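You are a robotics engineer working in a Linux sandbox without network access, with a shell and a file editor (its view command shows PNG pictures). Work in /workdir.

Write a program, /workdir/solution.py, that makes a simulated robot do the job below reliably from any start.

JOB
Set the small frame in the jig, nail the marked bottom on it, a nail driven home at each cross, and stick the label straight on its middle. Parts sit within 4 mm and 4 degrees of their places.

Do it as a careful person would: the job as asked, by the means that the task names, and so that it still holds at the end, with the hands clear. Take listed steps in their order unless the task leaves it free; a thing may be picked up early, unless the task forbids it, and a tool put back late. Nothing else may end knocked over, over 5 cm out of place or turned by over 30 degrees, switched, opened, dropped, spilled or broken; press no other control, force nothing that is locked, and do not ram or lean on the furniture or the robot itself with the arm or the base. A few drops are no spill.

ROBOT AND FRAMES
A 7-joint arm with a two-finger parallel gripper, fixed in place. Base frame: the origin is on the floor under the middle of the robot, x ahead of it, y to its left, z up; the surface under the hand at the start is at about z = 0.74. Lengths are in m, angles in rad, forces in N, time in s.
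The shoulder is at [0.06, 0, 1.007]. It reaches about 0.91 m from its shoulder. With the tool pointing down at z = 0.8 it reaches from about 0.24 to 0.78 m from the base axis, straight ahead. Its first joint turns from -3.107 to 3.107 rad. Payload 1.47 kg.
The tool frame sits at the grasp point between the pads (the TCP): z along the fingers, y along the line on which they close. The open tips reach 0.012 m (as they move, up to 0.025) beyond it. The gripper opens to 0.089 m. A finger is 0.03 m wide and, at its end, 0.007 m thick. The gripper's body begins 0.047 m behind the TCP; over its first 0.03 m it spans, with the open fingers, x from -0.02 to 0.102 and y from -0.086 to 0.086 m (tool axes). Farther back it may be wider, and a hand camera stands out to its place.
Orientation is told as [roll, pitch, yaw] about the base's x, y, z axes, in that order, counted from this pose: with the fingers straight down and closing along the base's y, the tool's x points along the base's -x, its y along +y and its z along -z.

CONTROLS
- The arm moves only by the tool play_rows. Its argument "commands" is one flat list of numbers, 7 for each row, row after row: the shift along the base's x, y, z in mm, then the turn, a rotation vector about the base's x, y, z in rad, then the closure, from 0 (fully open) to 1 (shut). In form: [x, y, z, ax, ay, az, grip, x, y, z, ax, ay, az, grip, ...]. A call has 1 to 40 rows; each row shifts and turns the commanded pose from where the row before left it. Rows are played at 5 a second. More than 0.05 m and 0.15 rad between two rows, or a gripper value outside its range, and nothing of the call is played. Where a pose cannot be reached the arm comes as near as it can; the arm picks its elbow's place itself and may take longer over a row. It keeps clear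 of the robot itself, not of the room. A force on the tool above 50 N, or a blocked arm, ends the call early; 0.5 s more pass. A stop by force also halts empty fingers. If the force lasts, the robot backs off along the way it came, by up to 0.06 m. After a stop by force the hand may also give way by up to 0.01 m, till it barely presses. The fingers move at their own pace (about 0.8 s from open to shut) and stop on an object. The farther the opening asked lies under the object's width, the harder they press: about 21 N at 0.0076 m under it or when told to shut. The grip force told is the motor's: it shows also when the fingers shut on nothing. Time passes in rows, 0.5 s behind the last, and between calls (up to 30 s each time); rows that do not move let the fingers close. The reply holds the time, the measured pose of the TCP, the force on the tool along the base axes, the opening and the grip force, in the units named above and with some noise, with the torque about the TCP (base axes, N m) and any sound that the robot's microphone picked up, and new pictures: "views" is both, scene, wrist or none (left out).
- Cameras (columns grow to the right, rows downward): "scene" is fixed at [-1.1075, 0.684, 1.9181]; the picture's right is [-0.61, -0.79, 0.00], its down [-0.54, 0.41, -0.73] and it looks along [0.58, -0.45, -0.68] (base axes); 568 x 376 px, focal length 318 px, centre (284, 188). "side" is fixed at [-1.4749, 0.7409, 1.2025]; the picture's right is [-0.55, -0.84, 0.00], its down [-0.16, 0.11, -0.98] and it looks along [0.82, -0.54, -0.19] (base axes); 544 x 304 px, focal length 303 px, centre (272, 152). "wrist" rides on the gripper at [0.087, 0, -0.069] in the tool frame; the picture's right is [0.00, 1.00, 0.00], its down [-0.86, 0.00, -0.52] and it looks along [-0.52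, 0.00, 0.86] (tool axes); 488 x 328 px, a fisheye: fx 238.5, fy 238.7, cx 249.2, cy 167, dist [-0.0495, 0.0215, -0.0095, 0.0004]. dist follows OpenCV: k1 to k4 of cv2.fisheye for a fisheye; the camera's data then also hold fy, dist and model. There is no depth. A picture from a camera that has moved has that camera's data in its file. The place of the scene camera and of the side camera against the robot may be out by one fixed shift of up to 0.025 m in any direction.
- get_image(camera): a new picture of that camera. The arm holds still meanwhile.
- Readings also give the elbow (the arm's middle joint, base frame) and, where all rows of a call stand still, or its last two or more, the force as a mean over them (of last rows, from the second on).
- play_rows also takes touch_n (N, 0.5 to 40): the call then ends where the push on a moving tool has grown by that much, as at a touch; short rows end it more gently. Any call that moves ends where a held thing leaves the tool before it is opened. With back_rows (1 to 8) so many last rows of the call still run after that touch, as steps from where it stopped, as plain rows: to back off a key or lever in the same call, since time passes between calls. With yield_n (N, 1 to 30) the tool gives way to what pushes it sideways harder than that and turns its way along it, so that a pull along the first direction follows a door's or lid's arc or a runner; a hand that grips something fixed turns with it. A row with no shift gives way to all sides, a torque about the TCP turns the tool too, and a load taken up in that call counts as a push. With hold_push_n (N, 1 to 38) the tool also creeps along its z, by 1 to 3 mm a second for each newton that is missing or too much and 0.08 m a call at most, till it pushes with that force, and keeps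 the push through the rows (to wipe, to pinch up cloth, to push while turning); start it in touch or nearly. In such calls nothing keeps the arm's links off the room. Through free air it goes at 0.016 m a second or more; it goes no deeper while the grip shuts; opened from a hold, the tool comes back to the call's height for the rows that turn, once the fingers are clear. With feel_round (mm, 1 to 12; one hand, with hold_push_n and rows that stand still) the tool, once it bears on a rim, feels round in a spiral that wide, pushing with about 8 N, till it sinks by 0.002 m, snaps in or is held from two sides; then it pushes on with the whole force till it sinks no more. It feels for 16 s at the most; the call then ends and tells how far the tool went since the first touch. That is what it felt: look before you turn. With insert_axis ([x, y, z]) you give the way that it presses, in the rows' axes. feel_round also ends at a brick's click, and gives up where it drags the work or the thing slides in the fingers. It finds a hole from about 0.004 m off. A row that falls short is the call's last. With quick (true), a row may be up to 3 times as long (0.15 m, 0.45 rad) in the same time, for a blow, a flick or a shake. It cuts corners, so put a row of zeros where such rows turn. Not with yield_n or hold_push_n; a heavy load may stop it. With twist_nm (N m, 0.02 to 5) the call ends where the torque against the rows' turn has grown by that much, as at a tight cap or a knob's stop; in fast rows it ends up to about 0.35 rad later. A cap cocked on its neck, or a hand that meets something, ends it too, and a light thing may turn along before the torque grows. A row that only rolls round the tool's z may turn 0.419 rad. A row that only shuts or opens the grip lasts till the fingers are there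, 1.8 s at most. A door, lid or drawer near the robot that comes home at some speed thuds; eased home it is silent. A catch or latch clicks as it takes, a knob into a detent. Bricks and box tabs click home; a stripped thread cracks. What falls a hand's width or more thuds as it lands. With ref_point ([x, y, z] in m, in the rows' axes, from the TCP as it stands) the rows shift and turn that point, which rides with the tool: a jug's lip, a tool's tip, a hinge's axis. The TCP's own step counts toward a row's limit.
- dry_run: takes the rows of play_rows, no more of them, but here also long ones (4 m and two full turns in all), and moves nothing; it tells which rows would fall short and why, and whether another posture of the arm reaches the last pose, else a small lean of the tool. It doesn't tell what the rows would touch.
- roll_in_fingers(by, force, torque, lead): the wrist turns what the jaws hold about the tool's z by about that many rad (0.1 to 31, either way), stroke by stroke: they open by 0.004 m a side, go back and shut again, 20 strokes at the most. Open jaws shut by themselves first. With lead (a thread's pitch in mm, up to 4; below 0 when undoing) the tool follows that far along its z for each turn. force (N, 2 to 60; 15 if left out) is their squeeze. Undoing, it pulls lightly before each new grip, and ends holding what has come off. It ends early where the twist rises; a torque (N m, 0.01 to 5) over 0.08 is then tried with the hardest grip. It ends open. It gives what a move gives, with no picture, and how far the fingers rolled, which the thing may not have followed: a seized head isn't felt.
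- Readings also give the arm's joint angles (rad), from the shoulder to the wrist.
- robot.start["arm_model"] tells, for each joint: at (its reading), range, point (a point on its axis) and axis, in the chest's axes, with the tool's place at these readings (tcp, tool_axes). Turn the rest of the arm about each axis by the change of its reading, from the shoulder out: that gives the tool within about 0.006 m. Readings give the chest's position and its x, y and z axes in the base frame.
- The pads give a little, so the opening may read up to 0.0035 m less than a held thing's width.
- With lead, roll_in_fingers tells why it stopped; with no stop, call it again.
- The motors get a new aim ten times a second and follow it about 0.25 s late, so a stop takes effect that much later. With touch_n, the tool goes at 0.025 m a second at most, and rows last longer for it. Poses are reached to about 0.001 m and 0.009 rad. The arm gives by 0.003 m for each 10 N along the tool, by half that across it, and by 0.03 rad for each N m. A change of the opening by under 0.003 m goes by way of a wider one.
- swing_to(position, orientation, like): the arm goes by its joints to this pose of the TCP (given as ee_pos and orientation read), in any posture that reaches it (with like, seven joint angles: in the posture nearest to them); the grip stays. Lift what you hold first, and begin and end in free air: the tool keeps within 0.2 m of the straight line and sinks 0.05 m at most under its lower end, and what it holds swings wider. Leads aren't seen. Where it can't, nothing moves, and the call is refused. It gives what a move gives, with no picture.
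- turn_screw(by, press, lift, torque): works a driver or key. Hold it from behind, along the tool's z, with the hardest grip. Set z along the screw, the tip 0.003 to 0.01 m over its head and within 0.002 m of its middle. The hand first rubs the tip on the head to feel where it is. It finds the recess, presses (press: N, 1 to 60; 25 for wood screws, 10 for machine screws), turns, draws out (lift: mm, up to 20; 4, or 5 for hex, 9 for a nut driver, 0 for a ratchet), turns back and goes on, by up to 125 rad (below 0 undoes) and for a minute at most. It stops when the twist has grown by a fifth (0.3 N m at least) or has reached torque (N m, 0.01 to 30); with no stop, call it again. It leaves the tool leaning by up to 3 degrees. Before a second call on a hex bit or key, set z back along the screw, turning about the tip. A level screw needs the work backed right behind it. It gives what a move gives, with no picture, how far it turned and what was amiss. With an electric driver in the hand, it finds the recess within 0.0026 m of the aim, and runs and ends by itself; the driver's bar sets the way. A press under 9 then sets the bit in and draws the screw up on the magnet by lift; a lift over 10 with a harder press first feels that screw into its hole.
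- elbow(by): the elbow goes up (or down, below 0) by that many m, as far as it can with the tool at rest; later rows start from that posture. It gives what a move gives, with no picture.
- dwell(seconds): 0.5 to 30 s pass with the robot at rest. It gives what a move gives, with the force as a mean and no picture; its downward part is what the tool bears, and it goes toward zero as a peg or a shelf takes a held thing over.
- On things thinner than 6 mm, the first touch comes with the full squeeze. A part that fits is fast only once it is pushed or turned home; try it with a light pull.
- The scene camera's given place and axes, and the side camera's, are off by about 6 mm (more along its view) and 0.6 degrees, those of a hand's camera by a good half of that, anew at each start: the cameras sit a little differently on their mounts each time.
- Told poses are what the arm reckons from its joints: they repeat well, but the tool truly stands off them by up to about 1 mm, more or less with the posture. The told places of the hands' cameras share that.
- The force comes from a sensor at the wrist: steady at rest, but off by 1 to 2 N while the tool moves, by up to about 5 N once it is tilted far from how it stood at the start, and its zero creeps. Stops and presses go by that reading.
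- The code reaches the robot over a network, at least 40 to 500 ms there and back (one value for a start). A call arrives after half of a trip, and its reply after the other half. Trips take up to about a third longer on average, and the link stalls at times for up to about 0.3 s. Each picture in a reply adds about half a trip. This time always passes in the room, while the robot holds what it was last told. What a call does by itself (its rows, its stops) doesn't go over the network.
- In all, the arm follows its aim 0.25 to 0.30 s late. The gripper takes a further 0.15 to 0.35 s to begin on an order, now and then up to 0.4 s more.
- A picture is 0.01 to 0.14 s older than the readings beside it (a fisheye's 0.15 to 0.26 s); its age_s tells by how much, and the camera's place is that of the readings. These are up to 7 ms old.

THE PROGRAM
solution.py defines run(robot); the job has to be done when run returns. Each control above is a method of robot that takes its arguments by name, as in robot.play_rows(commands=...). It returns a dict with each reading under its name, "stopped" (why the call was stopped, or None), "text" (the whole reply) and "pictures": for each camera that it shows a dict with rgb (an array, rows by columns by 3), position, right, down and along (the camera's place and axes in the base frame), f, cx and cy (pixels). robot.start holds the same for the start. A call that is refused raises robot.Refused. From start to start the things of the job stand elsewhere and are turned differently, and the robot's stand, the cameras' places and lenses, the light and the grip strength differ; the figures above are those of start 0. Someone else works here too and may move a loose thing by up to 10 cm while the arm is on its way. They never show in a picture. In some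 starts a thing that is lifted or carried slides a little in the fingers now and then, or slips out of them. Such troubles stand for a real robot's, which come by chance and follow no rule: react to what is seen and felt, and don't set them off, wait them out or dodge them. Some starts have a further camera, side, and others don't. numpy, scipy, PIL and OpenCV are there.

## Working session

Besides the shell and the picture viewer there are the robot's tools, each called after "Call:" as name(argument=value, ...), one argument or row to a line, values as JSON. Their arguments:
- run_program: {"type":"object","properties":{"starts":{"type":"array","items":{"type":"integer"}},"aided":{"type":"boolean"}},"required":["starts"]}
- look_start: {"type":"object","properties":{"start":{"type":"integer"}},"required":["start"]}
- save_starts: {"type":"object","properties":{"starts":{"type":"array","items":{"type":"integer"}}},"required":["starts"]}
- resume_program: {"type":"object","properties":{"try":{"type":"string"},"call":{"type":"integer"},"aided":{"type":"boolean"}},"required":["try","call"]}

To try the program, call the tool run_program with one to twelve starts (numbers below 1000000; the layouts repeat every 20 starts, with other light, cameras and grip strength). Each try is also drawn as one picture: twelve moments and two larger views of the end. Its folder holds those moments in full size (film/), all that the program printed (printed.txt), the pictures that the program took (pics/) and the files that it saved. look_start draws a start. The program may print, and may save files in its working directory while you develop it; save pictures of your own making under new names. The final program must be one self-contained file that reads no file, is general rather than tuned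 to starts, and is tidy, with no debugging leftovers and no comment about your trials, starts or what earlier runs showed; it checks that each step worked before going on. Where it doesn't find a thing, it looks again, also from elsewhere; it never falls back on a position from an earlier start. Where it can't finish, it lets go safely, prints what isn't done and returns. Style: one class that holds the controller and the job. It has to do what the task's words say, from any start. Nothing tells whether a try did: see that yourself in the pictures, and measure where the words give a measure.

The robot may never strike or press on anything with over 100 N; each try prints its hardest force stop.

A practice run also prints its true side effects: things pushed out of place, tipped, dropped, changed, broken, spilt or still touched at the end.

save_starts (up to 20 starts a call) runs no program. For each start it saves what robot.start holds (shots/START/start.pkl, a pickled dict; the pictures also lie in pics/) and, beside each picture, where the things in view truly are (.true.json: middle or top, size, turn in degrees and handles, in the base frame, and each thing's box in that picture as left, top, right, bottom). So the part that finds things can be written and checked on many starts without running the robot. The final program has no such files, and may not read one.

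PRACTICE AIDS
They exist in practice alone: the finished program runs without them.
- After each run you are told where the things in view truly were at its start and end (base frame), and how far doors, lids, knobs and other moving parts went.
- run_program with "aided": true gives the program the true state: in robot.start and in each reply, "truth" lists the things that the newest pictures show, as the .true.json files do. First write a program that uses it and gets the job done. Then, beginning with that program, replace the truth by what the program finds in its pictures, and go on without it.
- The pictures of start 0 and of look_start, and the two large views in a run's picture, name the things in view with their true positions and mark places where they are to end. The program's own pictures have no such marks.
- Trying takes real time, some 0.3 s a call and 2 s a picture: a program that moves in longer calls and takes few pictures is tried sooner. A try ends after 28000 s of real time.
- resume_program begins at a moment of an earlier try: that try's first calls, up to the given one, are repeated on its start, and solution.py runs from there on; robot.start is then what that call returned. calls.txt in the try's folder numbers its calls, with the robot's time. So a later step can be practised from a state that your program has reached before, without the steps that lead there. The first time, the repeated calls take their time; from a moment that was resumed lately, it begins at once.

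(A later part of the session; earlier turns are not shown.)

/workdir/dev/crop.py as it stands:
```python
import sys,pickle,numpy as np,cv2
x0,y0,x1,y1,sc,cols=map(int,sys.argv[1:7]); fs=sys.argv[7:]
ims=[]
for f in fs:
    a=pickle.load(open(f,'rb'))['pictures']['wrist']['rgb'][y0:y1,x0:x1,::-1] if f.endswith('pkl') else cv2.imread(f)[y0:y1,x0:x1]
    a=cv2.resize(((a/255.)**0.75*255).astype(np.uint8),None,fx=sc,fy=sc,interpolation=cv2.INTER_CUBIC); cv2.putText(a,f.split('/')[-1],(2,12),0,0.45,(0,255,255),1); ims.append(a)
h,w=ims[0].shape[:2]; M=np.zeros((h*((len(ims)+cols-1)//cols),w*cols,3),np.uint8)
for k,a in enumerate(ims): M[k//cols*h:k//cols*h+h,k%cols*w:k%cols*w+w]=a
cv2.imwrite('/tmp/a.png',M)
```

```bash
cd /workdir; cat dev/logs.sh; bash dev/logs.sh 45
```

```text
for D in $(ls -d /workdir/runs/* | tail -$1); do echo "=== $(basename $D)"; cat $D/log.txt; done
=== 022_start0
[117] T(35.3,1.4,-32.4) F(15.0,-7.5,30.9) w4.8 g18.9  none | none
[140, 140] T(75.5,-5.1,-56.9) F(1.8,-0.7,3.2) w4.0 g18.4 stopped in row 2: the force on the tool passed its limit at  none | none
[147] T(75.4,-7.2,-21.0) F(0.1,-0.1,2.5) w2.7 g17.3 stopped in row 2: the force on the tool passed its limit at  none | none
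[100, 100] T(124.5,-19.1,-41.8) F(2.8,-2.1,3.6) w3.2 g17.9 stopped in row 3: the force on the tool passed its limit at  none | none
[70, 140] T(41.6,-4.5,-21.5) F(-0.2,0.2,0.7) w3.6 g18.1 stopped in row 3: the force on the tool passed its limit at  none | none
[140, 70] T(-7.8,10.9,-21.0) F(0.6,-0.9,2.4) w2.7 g18.3 stopped in row 3: the force on the tool passed its limit at  n(-8.1,8.9) tilt6 z[0.791, 0.818] | none
=== 022_start100
[117] T(34.7,2.8,-33.3) F(13.6,-4.1,29.2) w4.3 g19.6  none | none
lost
[147] T(79.2,-9.0,-21.8) F(0.2,-0.1,2.3) w2.9 g18.3 stopped in row 2: the force on the tool passed its limit at  none | none
[100, 100] T(121.5,-27.1,-43.6) F(2.6,-1.6,3.1) w0.0 g17.6 stopped in row 3: the force on the tool passed its limit at  thudnone | none
[70, 140] T(40.3,-2.8,-22.0) F(1.1,-0.8,3.4) w3.2 g19.2 stopped in row 3: the force on the tool passed its limit at  none | none
lost
=== 022_start20
lost
[140, 140] T(75.9,-8.5,-63.5) F(0.9,0.4,0.0) w3.3 g24.2 stopped in row 2: the force on the tool passed its limit at  none | none
lost
[100, 100] T(119.4,-18.6,-34.3) F(4.7,0.4,3.6) w4.3 g25.5 stopped in row 3: the force on the tool passed its limit at  none | none
lost
[140, 70] T(-6.6,14.5,-20.6) F(0.1,0.8,1.4) w2.6 g24.6 stopped in row 3: the force on the tool passed its limit at  n(-7.4,12.4) tilt14 z[0.792, 0.818] | none
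=== 023_start0
grip T(0.2,-0.6,-0.9) F(-0.1,0.1,-0.0) w3.2 g18.3  
0 T(0.3,-0.3,1.5) F(-0.1,-0.0,0.1) w3.2 g17.9   n(0.3,0.7) tilt2 z[0.806, 0.832]
1 T(0.3,-0.3,0.2) F(-0.1,0.1,0.1) w3.2 g18.3   n(0.3,0.7) tilt2 z[0.805, 0.831]
2 T(0.1,-0.2,-0.8) F(-0.1,0.1,0.0) w3.2 g18.3   n(0.3,0.7) tilt2 z[0.804, 0.83]
3 T(0.0,-0.2,-0.7) F(-0.1,0.1,-0.0) w3.2 g17.8   n(0.3,0.7) tilt2 z[0.804, 0.831]
4 T(-0.0,0.0,-1.2) F(-0.1,-0.0,1.8) w3.2 g18.0   n(-0.4,1.4) tilt2 z[0.804, 0.83]
5 T(-0.1,0.1,-1.2) F(0.1,-0.8,3.7) w3.2 g18.1   n(-0.4,1.4) tilt2 z[0.804, 0.83]
6 T(-0.3,0.7,-1.0) F(0.0,-0.2,4.7) w3.2 g18.0   n(-0.4,1.4) tilt1 z[0.804, 0.83]
7 T(-0.3,0.7,-1.1) F(0.1,-0.3,5.6) w3.2 g17.5   n(-0.4,1.4) tilt1 z[0.804, 0.83]
8 T(-0.4,0.7,-1.1) F(0.1,-0.4,5.8) w3.2 g17.8   n(-0.4,1.4) tilt1 z[0.804, 0.83]
9 T(-0.5,0.9,-1.2) F(0.3,-0.9,7.2) w3.2 g18.3   n(-0.4,1.4) tilt1 z[0.804, 0.83]
10 T(-0.6,1.6,-1.5) F(0.4,-0.6,8.2) w3.2 g17.7   n(-0.4,1.4) tilt1 z[0.804, 0.83]
11 T(-0.6,1.6,-1.5) F(0.4,-0.5,8.2) w3.2 g18.3   n(-0.4,1.4) tilt1 z[0.804, 0.83]
12 T(-0.6,1.9,-1.6) F(0.3,-0.0,9.3) w3.2 g17.3   n(-1.1,2.1) tilt2 z[0.804, 0.83]
13 T(-0.6,1.9,-1.6) F(0.2,0.0,9.3) w3.2 g17.8   n(-1.1,2.1) tilt2 z[0.804, 0.83]
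14 T(-0.6,2.0,-2.0) F(0.3,0.1,9.9) w3.2 g17.8   n(-1.1,2.1) tilt2 z[0.804, 0.83]
15 T(-0.7,2.4,-3.1) F(0.1,0.5,9.8) w3.2 g18.2   n(-1.1,2.1) tilt3 z[0.804, 0.83]
16 T(-0.7,2.3,-3.1) F(0.0,0.6,9.7) w3.2 g18.5   n(-1.1,2.1) tilt3 z[0.804, 0.83]
17 T(-0.5,2.6,-4.0) F(0.3,0.0,10.2) w3.2 g18.1   n(-0.4,2.8) tilt4 z[0.804, 0.83]
18 T(-0.6,2.3,-4.7) F(-0.0,0.7,9.8) w3.2 g17.8   n(-1.1,2.1) tilt4 z[0.804, 0.83]
19 T(-0.5,2.1,-5.2) F(0.0,0.6,9.9) w3.2 g17.8   n(-1.1,2.1) tilt3 z[0.804, 0.83]
20 T(-0.6,2.4,-6.4) F(0.1,0.9,9.7) w3.2 g17.8   n(-0.4,2.8) tilt5 z[0.804, 0.83]
21 T(-0.6,2.4,-6.9) F(0.1,0.8,10.0) w3.2 g18.1   n(-1.1,2.1) tilt5 z[0.804, 0.83]
22 T(-0.6,2.7,-7.3) F(0.2,0.7,10.2) w3.2 g17.9   n(-1.1,2.1) tilt5 z[0.804, 0.83]
23 T(-0.6,2.7,-7.5) F(0.2,0.7,10.3) w3.2 g18.2   n(-1.1,2.1) tilt5 z[0.803, 0.83]
24 T(-0.4,2.8,-8.4) F(0.1,0.9,10.5) w3.2 g17.7   n(-0.4,2.8) tilt6 z[0.803, 0.83]
25 T(-0.7,2.9,-9.6) F(-0.0,1.0,10.1) w3.2 g17.7   n(-0.4,2.8) tilt7 z[0.802, 0.829]
26 T(-0.7,2.9,-9.8) F(0.0,0.7,10.2) w3.2 g17.4   n(-1.1,2.1) tilt7 z[0.802, 0.829]
27 T(-0.7,2.9,-11.4) F(-0.1,1.5,9.4) w2.7 g17.8   n(-0.4,2.8) tilt8 z[0.802, 0.829]
rel n(1.0,2.8) tilt7 z[0.803, 0.829]
grip T(-0.3,0.0,-0.1) F(-0.2,-0.0,-0.1) w3.2 g17.5  
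0 T(-0.4,0.3,1.4) F(-0.1,-0.1,0.0) w3.2 g17.6   n(-0.4,-0.0) tilt3 z[0.807, 0.833]
1 T(-0.5,0.4,0.5) F(-0.2,-0.1,-0.0) w3.2 g17.6   n(-0.4,-0.0) tilt3 z[0.806, 0.832]
2 T(-0.7,0.2,-0.5) F(-0.1,0.0,-0.2) w3.2 g17.2   n(-0.4,-0.0) tilt3 z[0.805, 0.831]
3 T(-0.7,0.2,-0.4) F(-0.1,0.0,-0.1) w3.2 g17.7   n(-0.4,-0.0) tilt3 z[0.805, 0.831]
4 T(-0.4,0.5,-1.3) F(-0.2,-0.0,0.3) w3.2 g17.6   n(-0.4,-0.0) tilt3 z[0.804, 0.83]
5 T(-0.4,0.5,-1.4) F(-0.1,-0.5,1.8) w3.2 g17.9   n(-0.4,-0.0) tilt3 z[0.804, 0.83]
6 T(-0.4,0.6,-1.4) F(-0.0,-1.0,3.6) w3.2 g18.3   n(-0.4,-0.0) tilt3 z[0.804, 0.83]
7 T(-0.5,0.7,-1.4) F(-0.0,-0.8,3.8) w3.2 g17.7   n(-1.1,0.7) tilt3 z[0.804, 0.83]
8 T(-0.4,0.6,-1.5) F(-0.1,-0.0,4.8) w3.2 g17.7   n(-1.1,0.7) tilt3 z[0.804, 0.83]
9 T(-0.6,1.4,-1.4) F(0.0,-0.8,6.3) w3.2 g18.3   n(-0.4,1.4) tilt2 z[0.804, 0.83]
10 T(-0.7,1.5,-1.4) F(0.1,-0.7,6.3) w3.2 g18.2   n(-0.4,1.4) tilt2 z[0.804, 0.83]
11 T(-0.7,1.7,-1.5) F(0.1,-1.1,7.7) w3.2 g18.3   n(-0.4,1.4) tilt2 z[0.804, 0.83]
12 T(-0.7,1.8,-1.4) F(-0.0,-0.9,7.6) w3.2 g17.8   n(-0.4,1.4) tilt2 z[0.804, 0.83]
13 T(-0.7,1.8,-1.5) F(-0.1,-0.4,8.6) w3.2 g17.8   n(-0.4,1.4) tilt2 z[0.804, 0.83]
14 T(-0.7,1.9,-1.5) F(0.1,-0.9,9.9) w3.2 g17.4   n(-0.4,1.4) tilt2 z[0.804, 0.83]
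15 T(-0.7,2.5,-2.6) F(0.1,-0.3,9.9) w3.2 g18.0   n(-0.4,1.4) tilt1 z[0.804, 0.83]
16 T(-0.7,2.5,-2.6) F(0.0,-0.1,9.8) w3.2 g17.6   n(-0.4,1.4) tilt1 z[0.804, 0.83]
17 T(-0.6,3.0,-3.6) F(0.1,0.0,9.7) w3.2 g18.0   n(-1.1,2.1) tilt2 z[0.804, 0.83]
18 T(-0.7,2.5,-4.3) F(-0.0,0.2,9.7) w3.2 g18.1   n(-1.1,2.1) tilt2 z[0.804, 0.83]
19 T(-0.5,2.5,-5.1) F(-0.1,-0.0,9.7) w3.2 g17.8   n(-0.4,1.4) tilt1 z[0.804, 0.83]
20 T(-0.4,2.7,-6.1) F(-0.1,0.2,9.5) w3.2 g17.5   n(-0.4,1.4) tilt2 z[0.804, 0.83]
21 T(-0.4,2.7,-6.1) F(-0.2,0.4,9.2) w3.2 g17.9   n(-0.4,1.4) tilt1 z[0.804, 0.83]
22 T(-0.4,3.4,-6.6) F(-0.0,0.1,9.8) w3.2 g18.2   n(-1.1,2.1) tilt3 z[0.804, 0.83]
23 T(-0.4,3.2,-6.7) F(-0.2,0.4,10.6) w3.2 g18.1   n(-1.1,2.1) tilt3 z[0.804, 0.83]
24 T(-0.4,2.7,-8.1) F(-0.2,0.4,10.0) w3.2 g17.9   n(-0.4,1.4) tilt2 z[0.802, 0.829]
25 T(-0.3,2.3,-9.5) F(-0.2,0.3,9.3) w3.2 g18.1   n(-0.4,1.4) tilt1 z[0.804, 0.83]
26 T(-0.2,2.5,-9.6) F(-0.0,-0.3,9.5) w3.2 g18.0   n(-0.4,1.4) tilt2 z[0.804, 0.83]
27 T(-0.4,3.1,-10.3) F(-0.1,0.1,9.6) w3.2 g17.7   n(-1.1,2.1) tilt3 z[0.804, 0.83]
28 T(-0.2,2.8,-10.9) F(-0.2,0.4,9.7) w3.2 g17.9   n(-0.4,1.4) tilt3 z[0.804, 0.83]
29 T(-0.2,2.4,-11.3) F(-0.3,0.2,9.7) w3.2 g18.3   n(-0.4,1.4) tilt2 z[0.804, 0.83]
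30 T(-0.1,2.8,-12.5) F(-0.1,0.4,9.7) w2.7 g17.8   n(-0.4,1.4) tilt4 z[0.804, 0.83]
31 T(-0.0,2.7,-12.9) F(-0.1,0.3,9.8) w2.7 g17.5   n(-0.4,1.4) tilt4 z[0.804, 0.83]
32 T(0.1,2.9,-13.4) F(-0.1,0.4,9.8) w2.7 g17.4   n(-0.4,1.4) tilt4 z[0.804, 0.83]
33 T(0.2,2.8,-13.7) F(-0.1,0.5,10.1) w2.7 g17.3   n(-0.4,1.4) tilt4 z[0.804, 0.83]
34 T(-0.1,3.1,-14.2) F(-0.1,0.3,10.9) w2.7 g18.0   n(0.3,2.1) tilt4 z[0.804, 0.83]
rel n(-0.4,15.5) tilt95 z[0.801, 0.807]
=== 024_start20
--- 0.01 12 3 0
3 T(-1.3,-0.8,-0.6) F(0.7,-1.4,10.2) w3.3 g24.9   n(-1.1,-0.7) tilt2 z[0.804, 0.83]
4 T(-1.2,-0.9,-0.8) F(0.0,-0.6,10.8) w3.3 g25.0   n(-1.1,-0.7) tilt2 z[0.802, 0.829]
5 T(-1.3,-0.8,-1.0) F(0.2,-1.1,12.5) w3.3 g24.7   n(-1.1,-0.7) tilt2 z[0.802, 0.829]
hold T(-1.1,-0.7,-1.4) F(0.1,-0.8,12.1) w3.3 g24.4   n(-1.1,-0.7) tilt2 z[0.802, 0.828]
rel n(-1.1,-0.7) tilt2 z[0.802, 0.828]
--- 0.01 12 3 1
4 T(0.3,-1.0,-3.3) F(0.7,-0.6,9.8) w3.3 g24.9   n(0.3,-0.7) tilt3 z[0.804, 0.83]
5 T(0.2,-0.7,-3.3) F(0.7,-1.4,11.3) w3.3 g24.9   n(0.3,-0.7) tilt3 z[0.804, 0.83]
6 T(0.3,-1.0,-3.5) F(0.5,-0.7,11.8) w3.3 g25.0   n(0.3,-0.7) tilt3 z[0.802, 0.829]
7 T(0.3,-0.8,-3.7) F(0.6,-1.3,13.5) w3.3 g24.3   n(0.3,-0.7) tilt2 z[0.802, 0.829]
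hold T(0.1,-0.5,-4.0) F(0.5,-0.8,12.9) w3.3 g24.7   n(0.3,-0.7) tilt2 z[0.802, 0.828]
unl T(0.1,-0.7,-4.0) F(0.3,1.0,7.6) w3.3 g24.5   n(0.3,-0.7) tilt3 z[0.802, 0.828]
unl T(0.2,-1.0,-4.1) F(-0.3,1.6,3.9) w3.3 g25.2   n(0.3,-0.7) tilt3 z[0.802, 0.828]
unl T(0.6,-2.2,-4.1) F(0.2,0.7,1.2) w3.3 g24.6   n(0.3,-2.2) tilt3 z[0.802, 0.828]
rel n(0.3,-2.2) tilt3 z[0.802, 0.828]
--- 0.01 11 0 0
2 T(-0.9,-0.1,-0.3) F(1.1,-1.2,10.2) w3.3 g24.9   n(-0.4,-0.0) tilt6 z[0.803, 0.83]
3 T(-0.8,-0.2,-0.3) F(0.7,-0.1,10.8) w3.3 g25.0   n(-1.1,0.7) tilt6 z[0.803, 0.83]
4 T(-1.0,-0.2,-0.6) F(0.7,-0.7,11.9) w3.3 g25.3   n(-1.1,0.7) tilt6 z[0.802, 0.829]
rel n(-0.4,-0.0) tilt6 z[0.802, 0.829]
--- 0.005 12 3 0
0 T(-0.9,0.3,-0.7) F(0.7,-0.8,9.6) w3.3 g25.2   n(-0.4,0.1) tilt3 z[0.804, 0.83]
1 T(-0.9,0.1,-0.7) F(0.3,0.3,10.7) w3.3 g24.6   n(-0.4,0.1) tilt3 z[0.804, 0.83]
2 T(-1.0,0.2,-1.0) F(0.3,-0.5,12.2) w3.6 g25.1   n(-1.1,0.8) tilt3 z[0.802, 0.829]
hold T(-1.2,0.3,-1.3) F(0.3,-0.4,11.9) w3.6 g25.1   n(-1.1,0.8) tilt3 z[0.802, 0.828]
rel n(-1.1,0.8) tilt3 z[0.802, 0.828]
--- 0.005 13 10 1
0 T(-0.6,0.1,-0.2) F(-0.1,-1.8,9.7) w3.6 g25.1   n(-0.4,0.1) tilt3 z[0.804, 0.83]
1 T(-0.5,0.2,-0.3) F(-0.5,-0.7,11.0) w3.6 g25.0   n(-0.4,0.1) tilt3 z[0.804, 0.83]
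2 T(-0.9,0.3,-1.6) F(-0.6,-0.2,10.0) w3.6 g24.9   n(-0.4,0.1) tilt4 z[0.802, 0.829]
3 T(-0.9,0.4,-1.8) F(-0.3,-0.9,12.0) w3.6 g24.9   n(-0.4,0.1) tilt4 z[0.802, 0.829]
4 T(-0.8,0.4,-2.0) F(-0.6,-0.2,13.3) w3.6 g24.9   n(-0.4,0.1) tilt4 z[0.802, 0.828]
hold T(-0.5,0.2,-3.1) F(-0.5,0.1,11.8) w3.6 g24.8   n(-0.4,0.1) tilt4 z[0.801, 0.827]
unl T(-0.4,-0.1,-3.1) F(-0.6,1.7,5.2) w3.6 g25.0   n(0.3,-0.6) tilt4 z[0.801, 0.827]
unl T(-0.2,-1.4,-3.1) F(-0.7,1.3,1.9) w3.6 g24.9   n(0.3,-2.1) tilt4 z[0.801, 0.827]
unl T(-0.2,-1.1,-1.5) F(0.4,-0.1,-0.8) w3.6 g25.0   n(0.3,-2.1) tilt4 z[0.802, 0.829]
rel n(0.3,-2.1) tilt4 z[0.801, 0.827]
--- 0.013 13 3 1
4 T(-0.4,-0.5,-3.3) F(1.1,-1.2,10.3) w3.3 g24.5   n(-0.4,-1.3) tilt2 z[0.804, 0.83]
5 T(-0.5,-0.4,-3.5) F(0.7,-0.2,11.2) w3.3 g24.8   n(-0.4,-1.3) tilt2 z[0.802, 0.829]
6 T(-0.3,-0.3,-3.8) F(1.3,-0.8,12.9) w3.3 g24.7   n(-0.4,-1.3) tilt2 z[0.802, 0.829]
7 T(-0.5,-0.1,-4.8) F(1.4,-0.4,13.5) w3.3 g25.0   n(-1.1,-0.6) tilt2 z[0.802, 0.829]
hold T(-0.6,-0.1,-5.2) F(1.2,0.0,12.8) w3.3 g24.6   n(-1.1,-0.6) tilt2 z[0.802, 0.828]
unl T(-0.5,-0.1,-5.3) F(0.2,1.0,8.1) w3.3 g24.7   n(-1.1,-0.6) tilt2 z[0.802, 0.828]
unl T(-0.1,-1.3,-5.5) F(0.5,0.9,3.3) w3.3 g24.5   n(-0.4,-1.3) tilt4 z[0.804, 0.83]
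unl T(0.1,-1.4,-4.7) F(0.2,-0.3,-0.2) w3.3 g24.8   n(-0.4,-1.3) tilt4 z[0.805, 0.831]
rel none
=== 025_start140
=== 025_start160
=== 025_start180
=== 025_start200
=== 025_start220
=== 025_start240
=== 025_start260
=== 025_start280
=== 025_start300
=== 025_start320
=== 025_start340
=== 025_start360
=== 026_start260
(0.006, 2, 13) T(-0.3,2.3,-5.4) F(-0.0,0.8,8.1) w3.1 g17.4  n(0.3,2.3) tilt4 z[0.804, 0.83] | rel n(-0.4,19.9) tilt96 z[0.8, 0.807]
(0.006, 5, 13) T(-0.2,2.5,-6.2) F(0.0,1.0,8.2) w3.1 g17.1  n(0.3,2.3) tilt6 z[0.803, 0.83] | rel n(-1.8,14.3) tilt93 z[0.802, 0.807]
(0.006, 10, 13) T(-0.3,2.5,-6.5) F(0.3,0.5,8.5) w3.1 g17.0  n(0.3,2.3) tilt6 z[0.804, 0.83] | rel none
(0.006, 20, 13) T(-1.0,2.9,-7.7) F(-0.1,1.0,8.6) w3.1 g16.9  n(-0.4,1.3) tilt7 z[0.803, 0.83] | rel n(-1.1,13.3) tilt88 z[0.803, 0.808]
(0.006, 35, 13) T(-0.2,1.5,-8.1) F(-0.1,0.2,7.0) w3.1 g17.5  n(0.3,0.6) tilt2 z[0.804, 0.83] | rel none
lost
=== 027_start20
--- D
7 T(-0.5,-0.8,-1.6) F(0.3,-1.4,10.9) w3.3 g24.2   n(-0.4,0.0) tilt3 z[0.804, 0.83]
8 T(-0.6,-0.8,-1.6) F(0.1,-1.4,10.9) w3.3 g24.7   n(-0.4,0.0) tilt3 z[0.804, 0.83]
9 T(-0.5,-0.8,-1.8) F(-0.3,-0.0,11.3) w3.3 g25.0   n(-0.4,0.0) tilt4 z[0.802, 0.829]
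rel n(-0.4,0.0) tilt3 z[0.802, 0.829]
press T(-0.4,-1.0,-1.3) F(0.0,-0.1,0.7) w0.0 g22.8   n(-13.1,2.9) tilt88 z[0.803, 0.808]
press T(-0.9,-2.6,-5.5) F(-0.2,-0.0,0.2) w0.0 g22.6   n(-13.1,2.9) tilt88 z[0.803, 0.808]
press T(-0.6,-3.5,-9.8) F(0.0,0.1,0.5) w0.0 g22.8   n(-13.1,2.9) tilt88 z[0.803, 0.808]
press T(-0.1,-4.4,-13.9) F(0.2,0.1,0.6) w0.0 g22.4   n(-13.1,2.9) tilt88 z[0.803, 0.808]
press T(-0.6,-6.0,-17.7) F(0.3,0.2,0.2) w0.0 g22.9   n(-13.1,2.9) tilt88 z[0.803, 0.808]
press T(-0.3,-6.8,-21.9) F(0.2,0.1,0.5) w0.0 g22.6   n(-13.1,2.9) tilt88 z[0.803, 0.808]
press T(-0.6,-7.2,-23.0) F(0.7,-0.2,3.9) w0.0 g22.5   n(-13.1,2.9) tilt87 z[0.803, 0.808]
press T(-0.5,-7.1,-23.7) F(1.4,-0.4,8.0) w0.0 g22.3   n(-13.1,2.9) tilt77 z[0.802, 0.812]
press T(-0.5,-7.1,-23.8) F(1.7,-1.5,13.3) w0.0 g21.3   n(-13.1,2.9) tilt76 z[0.802, 0.812]
press T(-0.4,-7.2,-23.8) F(1.8,-2.6,18.9) w0.0 g21.5   n(-13.1,2.9) tilt76 z[0.802, 0.812]
press T(-0.4,-7.2,-23.8) F(3.1,-3.2,23.9) w0.0 g21.9   n(-13.1,2.9) tilt76 z[0.802, 0.812]
press T(-0.5,-7.3,-23.8) F(3.2,-3.9,29.2) w0.0 g22.1   n(-13.1,2.9) tilt76 z[0.802, 0.812]
press T(-0.5,-7.3,-23.8) F(4.2,-4.9,34.5) w0.0 g22.4   n(-13.1,2.9) tilt76 z[0.802, 0.812]
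press T(-0.5,-7.3,-23.9) F(4.7,-6.2,40.0) w0.0 g21.8   n(-13.1,2.9) tilt76 z[0.802, 0.812]
rel n(-14.5,-12.7) tilt88 z[0.802, 0.808]
--- A
slip T(-0.3,-1.5,-6.0) F(0.4,-1.5,6.0) w3.3 g25.2   n(0.3,-0.7) tilt3 z[0.798, 0.824]
slip T(-0.5,1.0,-6.4) F(0.6,-0.3,10.0) w3.3 g25.0   n(-0.4,0.0) tilt5 z[0.797, 0.824]
slip T(-0.6,2.4,-6.9) F(0.6,0.8,13.1) w3.3 g24.9   n(0.3,0.7) tilt8 z[0.797, 0.824]
rel n(-1.1,12.0) tilt85 z[0.8, 0.806]
--- B
15 T(-0.6,-2.3,-6.5) F(0.8,-1.2,11.0) w3.3 g24.9   n(-1.1,-2.1) tilt2 z[0.804, 0.83]
16 T(-0.7,-2.2,-6.5) F(0.8,-1.0,11.2) w3.3 g25.3   n(-1.1,-2.1) tilt2 z[0.804, 0.83]
17 T(-0.8,-2.2,-6.5) F(0.7,-1.0,11.0) w3.3 g24.7   n(-1.1,-2.1) tilt2 z[0.804, 0.83]
18 T(-0.6,-2.3,-6.7) F(0.6,0.1,11.3) w3.3 g24.7   n(-1.1,-2.1) tilt3 z[0.802, 0.829]
slip T(-0.3,-1.7,-15.3) F(0.7,0.2,13.3) w3.3 g25.2   n(-0.4,-1.4) tilt1 z[0.802, 0.829]
rel n(-0.4,-1.4) tilt1 z[0.803, 0.829]
--- C
7 T(-0.5,0.3,-2.6) F(0.5,-0.7,10.5) w3.3 g24.7   n(-0.4,0.1) tilt3 z[0.804, 0.83]
8 T(-0.5,0.3,-2.6) F(0.6,-0.6,10.3) w3.3 g24.6   n(-0.4,0.1) tilt3 z[0.804, 0.83]
9 T(-1.1,0.3,-3.9) F(1.1,-0.5,10.2) w3.3 g24.8   n(-0.4,0.1) tilt3 z[0.802, 0.829]
unl T(-0.5,-0.4,-4.1) F(0.3,0.3,6.7) w3.3 g24.7   n(-0.4,0.1) tilt3 z[0.804, 0.83] {'name': 'marked bottom', 'centre': [0.317, 0.487, 0.801], 'size': [0.21, 0.121, 0.006], 'yaw': -46.0, 'tilt': 0, 'foot_top_z': [0.798, 0.804]}
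unl T(-0.3,-0.4,-4.0) F(0.2,-0.2,3.5) w3.3 g24.3   n(-0.4,0.1) tilt3 z[0.804, 0.83] {'name': 'marked bottom', 'centre': [0.317, 0.487, 0.801], 'size': [0.21, 0.121, 0.006], 'yaw': -46.0, 'tilt': 0, 'foot_top_z': [0.798, 0.804]}
unl T(-0.2,-1.1,-4.1) F(-0.0,0.5,2.3) w3.3 g25.0   n(0.3,-0.6) tilt4 z[0.804, 0.83] {'name': 'marked bottom', 'centre': [0.317, 0.487, 0.801], 'size': [0.21, 0.121, 0.006], 'yaw': -46.0, 'tilt': 0, 'foot_top_z': [0.798, 0.804]}
< truncated lines 199-737 >
... 0.829]
hold T(0.7,-0.0,-2.4) F(-0.3,-0.1,11.3) w3.3 g25.4   n(0.3,-0.2) tilt2 z[0.801, 0.827]
hold T(0.7,-0.3,-3.6) F(-0.3,0.5,9.8) w3.3 g24.8   n(0.3,-0.2) tilt3 z[0.8, 0.826]
hold T(0.9,-0.3,-4.7) F(-0.1,0.3,10.7) w3.3 g25.5   n(0.3,-0.2) tilt3 z[0.799, 0.825]
hold T(0.7,-0.5,-5.9) F(0.6,0.3,10.7) w3.3 g25.2   n(0.3,-0.2) tilt3 z[0.798, 0.824]
side T(0.9,-0.7,-6.0) F(-0.5,1.9,9.1) w3.3 g25.0   n(0.3,-0.2) tilt3 z[0.798, 0.824]
side T(1.1,-0.8,-6.1) F(-1.4,2.0,8.9) w3.3 g25.0   n(0.3,-0.2) tilt3 z[0.797, 0.824]
side T(1.4,-0.7,-6.1) F(-2.3,1.7,9.0) w3.3 g24.4   n(0.3,-0.2) tilt4 z[0.797, 0.824]
side T(1.4,-0.7,-6.2) F(-2.6,1.6,9.0) w3.3 g24.9   n(0.3,-0.2) tilt4 z[0.797, 0.824]
side T(1.5,-0.7,-6.3) F(-3.5,1.3,9.2) w3.3 g24.8   n(0.3,-0.2) tilt4 z[0.797, 0.824]
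side T(1.8,-0.9,-6.3) F(-4.8,2.8,8.5) w3.3 g25.0   n(1.0,-0.9) tilt4 z[0.797, 0.824]
side T(1.8,-0.9,-6.4) F(-4.7,2.7,8.5) w3.3 g25.2   n(1.0,-0.9) tilt4 z[0.797, 0.824]
side T(2.1,-0.9,-6.3) F(-5.7,2.9,8.4) w3.3 g24.7   n(1.0,-0.9) tilt5 z[0.797, 0.824]
rel n(0.3,-0.2) tilt3 z[0.797, 0.824]
--- press 12.3
bit T(-0.2,-0.0,-0.7) F(0.6,-0.1,11.6) w3.3 g25.3   n(-0.4,0.6) tilt3 z[0.802, 0.829]
hold T(-0.3,0.2,-1.9) F(0.6,0.3,10.7) w3.3 g25.1   n(-0.4,0.6) tilt3 z[0.801, 0.828]
hold T(-0.3,-0.2,-3.0) F(0.5,0.6,9.7) w3.3 g24.6   n(-0.4,0.6) tilt4 z[0.8, 0.826]
hold T(-0.4,-0.2,-4.0) F(0.4,0.1,10.6) w3.3 g25.0   n(-0.4,0.6) tilt4 z[0.799, 0.825]
hold T(-0.3,-0.8,-5.2) F(0.2,1.2,10.3) w3.3 g25.1   n(-0.4,0.6) tilt5 z[0.798, 0.824]
rel n(-0.4,0.6) tilt4 z[0.798, 0.824]
press T(-0.1,-0.1,-0.6) F(0.4,-2.1,7.7) w0.0 g22.7   n(-0.4,2.0) tilt3 z[0.797, 0.823]
press T(0.0,0.1,-1.1) F(0.5,-3.3,12.7) w0.0 g22.4   n(-0.4,2.0) tilt2 z[0.797, 0.823]
press T(0.5,-0.2,-1.6) F(0.2,-3.9,18.4) w0.0 g22.5   n(-0.4,2.0) tilt2 z[0.796, 0.822]
press T(0.0,-0.1,-2.4) F(0.6,-4.5,24.0) w0.0 g22.0   n(-0.4,2.0) tilt2 z[0.795, 0.822]
press T(0.5,-0.4,-3.2) F(0.5,-4.1,29.4) w0.0 g22.9   n(-0.4,2.0) tilt2 z[0.794, 0.821]
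press T(0.3,-0.1,-5.5) F(0.4,-5.9,34.3) w0.0 g22.4   n(-0.4,2.0) tilt2 z[0.792, 0.819]
press T(0.3,-0.3,-8.0) F(0.9,-5.6,39.0) w0.0 g22.3   n(-1.1,2.7) tilt2 z[0.79, 0.816]
press T(0.3,-0.6,-10.9) F(0.6,-4.0,36.6) w0.0 g22.3   n(-1.1,2.7) tilt4 z[0.787, 0.813]
rel n(-0.4,2.0) tilt4 z[0.787, 0.813]
--- side 9
bit T(-0.3,-0.0,-0.2) F(0.7,-0.2,12.3) w3.3 g24.9   n(0.3,-0.2) tilt2 z[0.802, 0.829]
hold T(-0.1,-0.4,-1.4) F(-0.1,0.8,9.0) w3.3 g24.9   n(-0.4,-0.9) tilt2 z[0.801, 0.828]
hold T(-0.2,-0.4,-2.2) F(0.1,0.3,7.9) w3.3 g24.8   n(-0.4,-0.9) tilt2 z[0.8, 0.827]
hold T(-0.2,-0.4,-3.0) F(0.0,0.2,7.3) w3.3 g24.5   n(-0.4,-0.9) tilt2 z[0.8, 0.826]
hold T(0.0,-0.7,-3.8) F(-0.4,1.3,7.7) w3.3 g24.9   n(-0.4,-0.9) tilt3 z[0.799, 0.825]
side T(0.1,-0.6,-3.9) F(-1.3,0.3,7.2) w3.3 g25.0   n(-0.4,-0.9) tilt3 z[0.799, 0.825]
side T(0.6,-0.8,-4.0) F(-2.3,1.5,6.5) w3.3 g24.9   n(0.3,-1.6) tilt3 z[0.799, 0.825]
side T(0.9,-1.0,-4.2) F(-2.8,1.8,6.4) w3.3 g24.2   n(0.3,-1.6) tilt3 z[0.798, 0.825]
side T(1.2,-0.9,-4.3) F(-3.5,1.5,6.5) w3.3 g25.3   n(1.0,-0.9) tilt3 z[0.798, 0.825]
side T(1.3,-1.0,-4.4) F(-3.7,1.5,6.8) w3.3 g25.0   n(1.0,-0.9) tilt3 z[0.798, 0.825]
side T(1.6,-1.0,-4.5) F(-4.5,1.3,6.5) w3.3 g25.0   n(1.0,-0.9) tilt4 z[0.798, 0.825]
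side T(1.6,-1.6,-4.4) F(-6.3,2.5,4.7) w3.3 g24.8   n(1.0,-2.3) tilt4 z[0.798, 0.825]
side T(1.6,-1.6,-4.5) F(-6.3,2.4,4.7) w3.3 g24.9   n(1.0,-2.3) tilt4 z[0.798, 0.825]
rel n(0.3,-1.6) tilt2 z[0.798, 0.825]
--- press 12.3
bit T(-0.7,0.1,-1.1) F(0.1,-0.1,10.2) w3.6 g25.1   n(0.3,0.2) tilt4 z[0.802, 0.829]
hold T(-0.4,-0.5,-3.1) F(-0.1,0.8,11.1) w3.3 g25.3   n(0.3,0.2) tilt5 z[0.801, 0.828]
hold T(-0.3,-0.7,-4.1) F(0.1,1.6,10.1) w3.3 g25.2   n(0.3,0.2) tilt5 z[0.8, 0.827]
hold T(0.0,-0.8,-5.4) F(-0.4,1.6,9.8) w3.3 g24.7   n(0.3,0.2) tilt5 z[0.799, 0.825]
hold T(-0.0,-0.9,-6.7) F(-0.1,1.0,11.4) w3.3 g24.8   n(0.3,0.2) tilt5 z[0.798, 0.824]
rel n(0.3,0.2) tilt5 z[0.798, 0.824]
press T(0.1,0.0,0.3) F(-0.1,-3.3,7.6) w0.0 g22.8   n(0.3,1.6) tilt4 z[0.798, 0.824]
press T(0.0,0.4,-0.4) F(0.4,-3.7,13.6) w0.0 g22.7   n(0.3,1.6) tilt4 z[0.797, 0.824]
press T(-0.4,0.2,-0.8) F(0.6,-5.0,19.6) w0.0 g23.0   n(0.3,1.6) tilt4 z[0.797, 0.823]
press T(-0.2,0.2,-1.7) F(0.8,-4.5,25.0) w0.0 g22.8   n(0.3,1.6) tilt5 z[0.796, 0.823]
press T(-0.2,0.2,-3.0) F(1.1,-6.0,30.8) w0.0 g23.0   n(0.3,1.6) tilt5 z[0.795, 0.822]
press T(0.2,0.2,-5.3) F(1.0,-5.8,34.4) w0.0 g22.9   n(0.3,1.6) tilt5 z[0.793, 0.819]
press T(1.2,0.1,-18.9) F(0.7,3.2,20.2) w0.0 g23.0   n(1.0,2.3) tilt6 z[0.779, 0.805]
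press T(1.2,-0.2,-18.9) F(0.7,2.6,20.4) w0.0 g23.0   n(1.0,2.3) tilt6 z[0.779, 0.805]
rel n(1.7,1.6) tilt5 z[0.779, 0.805]
=== 040_start260
--- 0.003 0.3 -0.001 [10.3, 11.2, 12, 12.5, 13] in
lost
--- 0.003 0.36 -0.001 [10.3, 11.2, 12, 12.5, 13] in
tilt th0.10 h(0.0,-0.4) L3.3 F(0.0,-0.3,5.6) w3.5 n(0.0,0.0) t2 z0.804 
tilt th0.17 h(-0.3,-0.4) L3.7 F(0.8,-0.1,6.9) w3.5 n(0.0,0.0) t2 z0.804 
tilt th0.22 h(-0.6,0.4) L4.0 F(1.4,-0.4,8.1) w3.5 n(0.0,0.0) t1 z0.804 
tilt th0.28 h(-0.9,0.6) L4.0 F(2.7,0.0,8.5) w3.5 n(-0.8,0.6) t1 z0.804 
tilt th0.34 h(-0.4,0.3) L4.1 F(3.5,-0.0,8.9) w3.5 n(-0.8,0.6) t4 z0.804 
ready th0.34 h(-0.6,0.3) L4.1 F(3.4,-0.1,8.8) w3.5 n(-1.4,-0.2) t4 z0.804 
10.3 th0.35 h(-0.7,0.2) L4.2 F(3.1,0.5,9.7) w3.5 n(-1.4,-0.2) t4 z0.804 
11.2 th0.35 h(-1.0,0.2) L4.2 F(3.6,0.6,11.1) w3.5 n(-1.4,-0.2) t3 z0.804 
12 th0.35 h(-0.8,-0.3) L5.4 F(3.1,0.6,11.0) w3.5 n(-1.4,-0.2) t5 z0.802 
hold th0.34 h(2.1,-0.8) L8.5 F(3.6,0.1,8.8) w3.1 n(-1.4,-0.2) t15 z0.803 
hold th0.34 h(1.8,-0.7) L8.7 F(3.0,-0.1,7.8) w3.1 n(-1.4,-0.2) t16 z0.803 
hold th0.34 h(1.7,-0.7) L8.9 F(2.4,-0.0,7.3) w3.1 n(-1.4,-0.2) t17 z0.803 
rel th0.34 h(-22.8,-0.4) L-29.0 F(-0.1,0.3,0.2) w30.0 n(-1.2,-1.6) t87 z0.802 
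--- 0.0025 0.36 -0.001 [10.3, 11.2, 12, 12.5, 13] in
ready th0.35 h(-1.3,0.1) L4.1 F(3.3,0.9,8.8) w3.5 n(-1.3,-1.2) t3 z0.804 
10.3 th0.35 h(-1.5,0.1) L4.2 F(3.0,0.6,9.8) w3.5 n(-2.2,-0.8) t3 z0.804 
11.2 th0.35 h(-1.0,0.0) L4.3 F(2.8,1.0,10.7) w3.5 n(-1.3,-1.2) t4 z0.803 
12 th0.35 h(2.2,-0.7) L7.8 F(3.7,0.4,8.4) w3.1 n(-1.3,-1.2) t15 z0.803 
12.5 th0.35 h(2.4,-0.7) L10.6 F(3.7,-0.1,8.1) w3.1 n(-1.3,-1.2) t17 z0.803 
13 th0.35 h(3.1,0.2) L14.3 F(2.8,0.5,8.1) w3.1 n(-0.9,-0.2) t19 z0.803 
hold th0.35 h(2.6,0.0) L14.8 F(1.3,0.6,7.0) w3.1 n(-2.2,-0.8) t22 z0.803 
rel th0.34 h(-18.6,0.1) L-20.1 F(0.5,-0.1,-0.6) w30.0 n(-2.2,-0.8) t87 z0.802 
--- 0.003 0.3 -0.001 [10.3, 11.2, 12, 12.5, 13] out
ready th0.30 h(-1.0,0.3) L4.2 F(2.5,0.0,9.5) w3.9 n(-1.7,1.3) t2 z0.804 
10.3 th0.30 h(-0.8,0.3) L4.3 F(2.5,-0.0,9.4) w3.5 n(-1.7,1.3) t2 z0.804 
11.2 th0.30 h(-0.7,0.2) L4.3 F(2.7,0.1,10.9) w3.5 n(-1.7,1.3) t2 z0.804 
12 th0.30 h(-1.2,-0.3) L7.4 F(2.6,-0.3,7.7) w3.1 n(-4.4,0.4) t13 z0.803 
12.5 th0.30 h(-0.8,-0.2) L11.7 F(3.2,-0.3,7.6) w3.1 n(-4.4,0.4) t16 z0.803 
13 th0.31 h(-0.8,-0.3) L15.0 F(2.8,-0.7,7.8) w3.1 n(-4.4,0.4) t17 z0.803 
hold th0.31 h(-1.7,-0.0) L15.6 F(0.3,-0.3,8.3) w3.1 n(-6.7,0.4) t20 z0.803 
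rel th0.31 h(-28.6,-0.3) L-20.1 F(-0.1,-0.4,-0.4) w30.0 n(-6.2,-1.0) t87 z0.803 
--- 0.003 0.3 -0.001 [10.3, 11.2, 12, 12.5, 13] tan
deep th-0.00 h(0.3,0.8) L4.9 F(0.5,-0.3,6.0) w3.1 n(-0.4,0.1) t2 z0.804 
--- 0.0025 0.36 -0.001 [10.3, 11.2, 12, 12.5, 13] tan
ready th0.36 h(-0.5,0.4) L4.8 F(4.7,-0.5,9.6) w3.5 n(-2.6,0.5) t6 z0.803 
10.3 th0.36 h(-0.7,0.2) L4.6 F(4.6,-0.3,9.6) w3.5 n(-2.6,0.5) t6 z0.803 
11.2 th0.36 h(-0.8,0.2) L4.6 F(4.1,0.3,10.8) w3.5 n(-2.6,0.5) t7 z0.803 
12 th0.36 h(-0.9,0.1) L5.7 F(4.0,-0.1,11.2) w3.5 n(-3.6,0.8) t7 z0.802 
hold th0.36 h(-0.4,-0.1) L8.7 F(4.0,1.9,7.0) w3.5 n(-3.6,0.8) t8 z0.799 
rel th0.36 h(-28.2,-3.8) L-27.4 F(0.4,-0.3,-0.7) w30.0 n(-3.6,0.8) t7 z0.799 
=== 041_start260
lost
([15, 15, 15, 15], 19, [0, 0, 0, 2]) T(0.9,-0.1,-13.6) F(0.7,-0.3,8.2) n(1.4,-0.2) t3 z0.804 | T(0.7,-0.0,-13.6) F(0.3,-0.4,8.0) n(1.4,-0.2) t4 z0.804 | rel  n(14.4,0.9) t93 z0.802
([20, 20, 20, 20], 22, [0, 0, 0, 2]) T(0.3,1.2,-17.0) F(0.2,1.2,7.1) n(0.2,2.2) t4 z0.804 | T(0.2,0.7,-17.1) F(-0.2,1.1,6.9) n(0.5,1.3) t4 z0.804 | rel  none
([10, 10, 10, 10], 16, [0, 0, 0, 2]) T(0.2,-0.8,-9.9) F(0.7,-0.2,8.5) n(0.0,0.0) t3 z0.804 | T(-0.1,-0.7,-9.9) F(0.4,-0.3,8.4) n(0.0,0.0) t3 z0.804 | rel  n(12.1,0.4) t88 z0.802
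([15, 15, 15, 15], 19, [0, 0, 0, 2]) T(0.2,0.3,-13.6) F(0.3,0.0,8.2) n(0.0,0.0) t1 z0.804 | T(0.2,0.3,-13.6) F(-0.0,0.1,8.3) n(0.0,0.0) t1 z0.804 | rel  n(13.5,3.5) t88 z0.802
lost
=== 042_start380
g24.6 up:(1,-0,L13)t3 over:(1,-0,L13)t3 pitch:(0,0,L13)t26 down:(0,0,L13)t5
g24.9 up:(-1,0,L14)t3 over:(-2,-0,L14)t3 down:(-2,-0,L15)t4
g24.6 up:(0,-0,L15)t4 over:(0,0,L15)t4 down:(0,-0,L14)t6
g0.1 up:LOST w0.0  over:LOST w0.0  down:LOST w0.0 
g24.9 up:(2,-0,L15)t5 over:(2,-0,L15)t5 down:(2,0,L15)t5
g24.7 up:(2,0,L16)t5 over:(2,-0,L15)t5 down:(2,-0,L15)t5
=== 042_start400
g21.0 up:(0,-0,L13)t3 over:(-0,0,L14)t3 pitch:(0,0,L14)t26 down:(0,-0,L13)t3
g20.5 up:(-0,0,L12)t3 over:(0,0,L13)t3 down:(0,0,L13)t5
g21.3 up:(0,0,L14)t5 over:(-0,0,L14)t5 down:(-0,-1,L13)t7
g21.1 up:(2,-0,L16)t5 over:(2,-0,L16)t6 down:(2,0,L16)t6
g21.2 up:(2,-0,L16)t5 over:(1,-0,L16)t5 down:(2,-0,L16)t5
g20.6 up:(2,-0,L15)t6 over:(2,-1,L16)t6 down:(2,-0,L15)t6
=== 042_start420
g22.7 up:(-0,1,L14)t3 over:(0,0,L13)t3 pitch:(-0,-0,L13)t26 down:(-0,-0,L13)t4
g22.5 up:(1,-0,L15)t2 over:(1,-1,L15)t2 down:(1,-0,L14)t4
g23.2 up:(-0,1,L15)t4 over:(0,0,L15)t4 down:(0,0,L15)t4
g23.0 up:(1,1,L14)t3 over:(1,1,L14)t3 down:(2,1,L14)t3
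g22.9 up:(1,0,L14)t3 over:(0,0,L14)t3 down:(-0,0,L14)t3
g22.6 up:(1,0,L13)t3 over:(0,0,L14)t3 down:(1,0,L13)t3
=== 042_start440
g24.1 up:(0,0,L13)t3 over:(1,0,L13)t3 pitch:(1,1,L14)t26 down:(2,1,L13)t5
g24.0 up:(-5,-0,L9)t3 over:(-5,0,L8)t3 down:(-5,1,L8)t3
g24.1 up:(1,0,L14)t2 over:(1,0,L15)t2 down:(1,0,L15)t4
g23.8 up:(2,0,L15)t5 over:(3,0,L15)t5 down:(2,1,L15)t5
g24.2 up:(2,-0,L15)t6 over:(2,-0,L15)t6 down:(2,0,L16)t6
g23.8 up:(2,-1,L15)t5 over:(2,0,L15)t5 down:(1,0,L15)t6
=== 042_start460
g25.2 up:(-0,1,L14)t4 over:(-0,-1,L14)t4 pitch:(0,-1,L16)t27 down:(-1,-0,L15)t5
g24.8 up:(-6,0,L7)t3 over:(-6,-1,L8)t3 down:(-6,-1,L7)t4
g24.4 up:(1,-0,L14)t4 over:(0,-1,L15)t4 down:(1,-1,L15)t6
g25.2 up:(0,-0,L13)t4 over:(1,-1,L13)t4 down:(0,0,L13)t4
g24.2 up:(-1,-0,L13)t3 over:(-0,-0,L13)t3 down:(-1,-1,L14)t3
g24.5 up:(1,-0,L14)t3 over:(0,-0,L14)t3 down:(-0,-0,L14)t3
=== 042_start480
g23.5 up:(-0,-1,L13)t3 over:(0,-0,L13)t3 pitch:(0,0,L14)t26 down:(0,-1,L14)t4
g23.5 up:(-4,-1,L12)t3 over:(-5,-1,L12)t3 down:(-6,-1,L12)t4
g23.9 up:(1,-0,L15)t3 over:(1,-1,L15)t3 down:(1,-0,L15)t4
g23.7 up:(1,-0,L13)t3 over:(1,-0,L13)t3 down:(0,-0,L13)t3
g23.8 up:(0,-1,L12)t3 over:(0,-0,L12)t3 down:(0,-0,L13)t3
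g24.3 up:(0,-1,L12)t3 over:(0,-1,L12)t3 down:(0,-0,L12)t3
=== 042_start500
g24.7 up:(1,-0,L14)t3 over:(1,-0,L14)t3 pitch:(1,-0,L14)t26 down:(0,-0,L13)t5
g24.7 up:(-7,-0,L11)t3 over:(-8,-0,L11)t3 down:(-6,-0,L11)t4
g24.8 up:(-0,0,L15)t4 over:(-0,0,L15)t4 down:(-1,0,L16)t6
g24.5 up:(1,-0,L15)t7 over:(2,-1,L16)t7 down:(2,-0,L15)t7
g7.8 up:(2,0,L16)t8 over:(2,0,L15)t8 down:(2,0,L15)t8
g24.6 up:(1,-0,L16)t7 over:(2,-1,L15)t7 down:(1,0,L15)t7
=== 042_start520
g24.6 up:(1,0,L13)t4 over:(0,0,L13)t4 pitch:(-0,0,L13)t27 down:(-0,0,L13)t4
g25.1 up:(0,1,L14)t3 over:(0,0,L14)t3 down:(0,0,L14)t5
g24.6 up:(-0,-0,L14)t4 over:(0,-0,L14)t4 down:(-1,0,L15)t5
g25.1 up:(3,-0,L16)t6 over:(3,0,L16)t6 down:(3,-0,L15)t6
g25.1 up:(2,0,L15)t6 over:(2,0,L16)t6 down:(2,-0,L16)t6
g24.4 up:(3,-0,L16)t5 over:(3,0,L16)t5 down:(2,1,L16)t5
=== 043_start0
17.2
=== 043_start260
16.7
=== 044_start20
1 [0.12 0.4  0.2  2.05 1.95 0.76 2.22] 0.0
1 [ 0.43  0.28 -0.23  2.4  -3.05  1.    2.05] 0.403
1 [ 0.22  0.29  0.01  2.37 -3.05  0.95  2.03] 0.4002
1 [-0.04  0.42  0.39  2.04  1.92  0.7   2.19] 0.0
1 [ 1.5   1.8  -1.6   2.21  2.99  1.83 -3.05] 0.0025
-1 [-0.7   1.26  1.27  1.65  3.05 -0.24  3.05] 0.1203
-1 [-0.71  1.23  1.13  1.76 -2.31 -0.22  2.51] 0.0
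-1 [-0.19  0.79  0.37  1.88 -1.33 -0.79  2.  ] 0.0
-1 [ 0.27  0.39  0.03  2.06  1.97  0.81 -0.9 ] 0.0
-1 [ 0.17  0.4   0.15  2.05  1.95  0.77 -0.91] 0.0
sw T(345.9,69.6,904.1) F(-0.4,0.1,0.2) w88.4 g0.1  L(319.9,149.4,816) yaw-27.0 tilt0 z[0.815, 0.816] [0.07, 0.06, 0.0] [-0.7   1.25  1.22  1.68 -2.79 -0.22 -0.14]
front T(342.2,79.3,823.6) F(-0.6,0.2,0.1) w20.1 g0.1  L(319.9,149.4,816) yaw-27.0 tilt0 z[0.815, 0.816] [0.07, 0.06, 0.0] 
in T(333.3,107.6,823.8) F(-0.8,0.1,0.5) w20.1 g0.1  L(319.9,149.4,816) yaw-27.0 tilt0 z[0.815, 0.816] [0.07, 0.06, 0.0] 
shut T(333.4,107.9,827.3) F(-0.7,0.4,2.9) w0.3 g24.1  L(319.9,149.4,819) yaw-27.0 tilt0 z[0.815, 0.822] [0.07, 0.06, 0.0] 
pull T(335.9,97.1,827.8) F(-2.8,11.3,-3.5) w0.3 g23.6  L(322.8,139.5,819) yaw-28.0 tilt0 z[0.815, 0.823] [0.07, 0.06, 0.0] 
pull T(340.6,81.2,828.5) F(-2.9,8.6,-8.2) w0.3 g23.6  L(327.7,123.2,819) yaw-28.0 tilt0 z[0.815, 0.823] [0.07, 0.06, 0.0] 
pull T(344.8,65.8,829.8) F(-2.4,4.7,-12.7) w0.7 g24.6  L(331.9,107.7,820) yaw-28.0 tilt0 z[0.815, 0.825] [0.07, 0.06, 0.0] 
pull T(349.8,51.8,835.3) F(-2.4,5.5,-13.4) w1.3 g24.4  L(336.9,94.2,824) yaw-28.0 tilt2 z[0.818, 0.83] [0.07, 0.06, 0.0] 
up T(351.0,50.4,888.2) F(-1.6,3.1,-15.6) w2.3 g25.0  L(339.7,88.6,866) yaw-29.0 tilt34 z[0.848, 0.884] [0.07, 0.06, 0.0] 
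=== 045_start20
sw T(0.5,-83.5,91.9) F(-0.6,0.4,-0.4) w88.4 g0.1   L(0.0,0.0,0) yaw-27.0 tilt0 z[0.815, 0.816] [0.07, 0.06, 0.0] Fd(0,53) t0
front T(-0.3,-72.6,12.5) F(-0.1,0.5,0.1) w20.1 g0.1   L(0.0,0.0,0) yaw-27.0 tilt0 z[0.815, 0.816] [0.07, 0.06, 0.0] Fd(0,53) t0
in T(-0.7,-43.7,12.1) F(-0.8,0.8,0.1) w20.1 g0.0   L(0.0,0.0,0) yaw-27.0 tilt0 z[0.815, 0.816] [0.07, 0.06, 0.0] Fd(0,53) t0
shut T(-0.4,-44.0,11.7) F(-0.5,0.4,0.2) w0.3 g23.6   L(0.0,0.0,3) yaw-27.0 tilt0 z[0.815, 0.823] [0.07, 0.06, 0.0] Fd(0,53) t0
T0.5 T(-0.4,-41.6,16.2) F(-0.8,-1.6,-0.9) w0.3 g23.7   L(0.4,1.3,4) yaw-27.0 tilt0 z[0.815, 0.826] [0.07, 0.06, 0.0] Fd(0,53) t0
T0.65 T(-0.6,-38.8,20.9) F(-0.5,-1.7,-1.1) w0.3 g23.5   L(-0.0,2.2,6) yaw-27.0 tilt0 z[0.815, 0.828] [0.07, 0.06, 0.0] Fd(0,53) t0
T0.8 T(-0.3,-35.1,25.0) F(0.3,-2.6,-2.0) w0.3 g24.0   L(-0.5,3.1,7) yaw-27.0 tilt0 z[0.815, 0.83] [0.07, 0.06, 0.0] Fd(0,53) t0
T0.95 T(-0.2,-33.2,27.3) F(-0.3,-3.5,-0.3) w0.3 g22.8   L(0.4,3.6,7) yaw-27.0 tilt0 z[0.815, 0.832] [0.07, 0.06, 0.0] Fd(0,53) t0
T1.1 T(-0.2,-32.9,27.6) F(-0.4,-3.3,-0.2) w0.3 g23.8   L(0.4,3.6,8) yaw-27.0 tilt0 z[0.815, 0.832] [0.07, 0.06, 0.0] Fd(0,53) t0
d0.014 T(-0.2,-32.7,27.7) F(1.0,-0.2,-4.6) w0.3 g23.6   L(0.4,3.6,8) yaw-27.0 tilt0 z[0.815, 0.832] [0.07, 0.06, 0.0] Fd(0,53) t0
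d0.017 T(-1.1,-32.3,28.9) F(0.6,1.9,-10.6) w0.3 g23.8   L(-0.9,4.0,9) yaw-28.0 tilt1 z[0.816, 0.833] [0.07, 0.06, 0.0] Fd(0,53) t1cat: /workdir/runs/025_start140/log.txt: No such file or directory
cat: /workdir/runs/025_start160/log.txt: No such file or directory
cat: /workdir/runs/025_start180/log.txt: No such file or directory
cat: /workdir/runs/025_start200/log.txt: No such file or directory
cat: /workdir/runs/025_start220/log.txt: No such file or directory
cat: /workdir/runs/025_start240/log.txt: No such file or directory
cat: /workdir/runs/025_start260/log.txt: No such file or directory
cat: /workdir/runs/025_start280/log.txt: No such file or directory
cat: /workdir/runs/025_start300/log.txt: No such file or directory
cat: /workdir/runs/025_start320/log.txt: No such file or directory
cat: /workdir/runs/025_start340/log.txt: No such file or directory
cat: /workdir/runs/025_start360/log.txt: No such file or directory
```

```bash
cd /workdir; ls runs/045_start20/pics | grep png; python3 dev/crop.py 170 60 350 240 3 3 $(ls runs/045_start20/pics/*wrist.png | tail -9)
```

```text
063_wrist.png
068_wrist.png
070_wrist.png
073_wrist.png
075_wrist.png
077_wrist.png
080_wrist.png
082_wrist.png
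085_wrist.png
087_wrist.png
```

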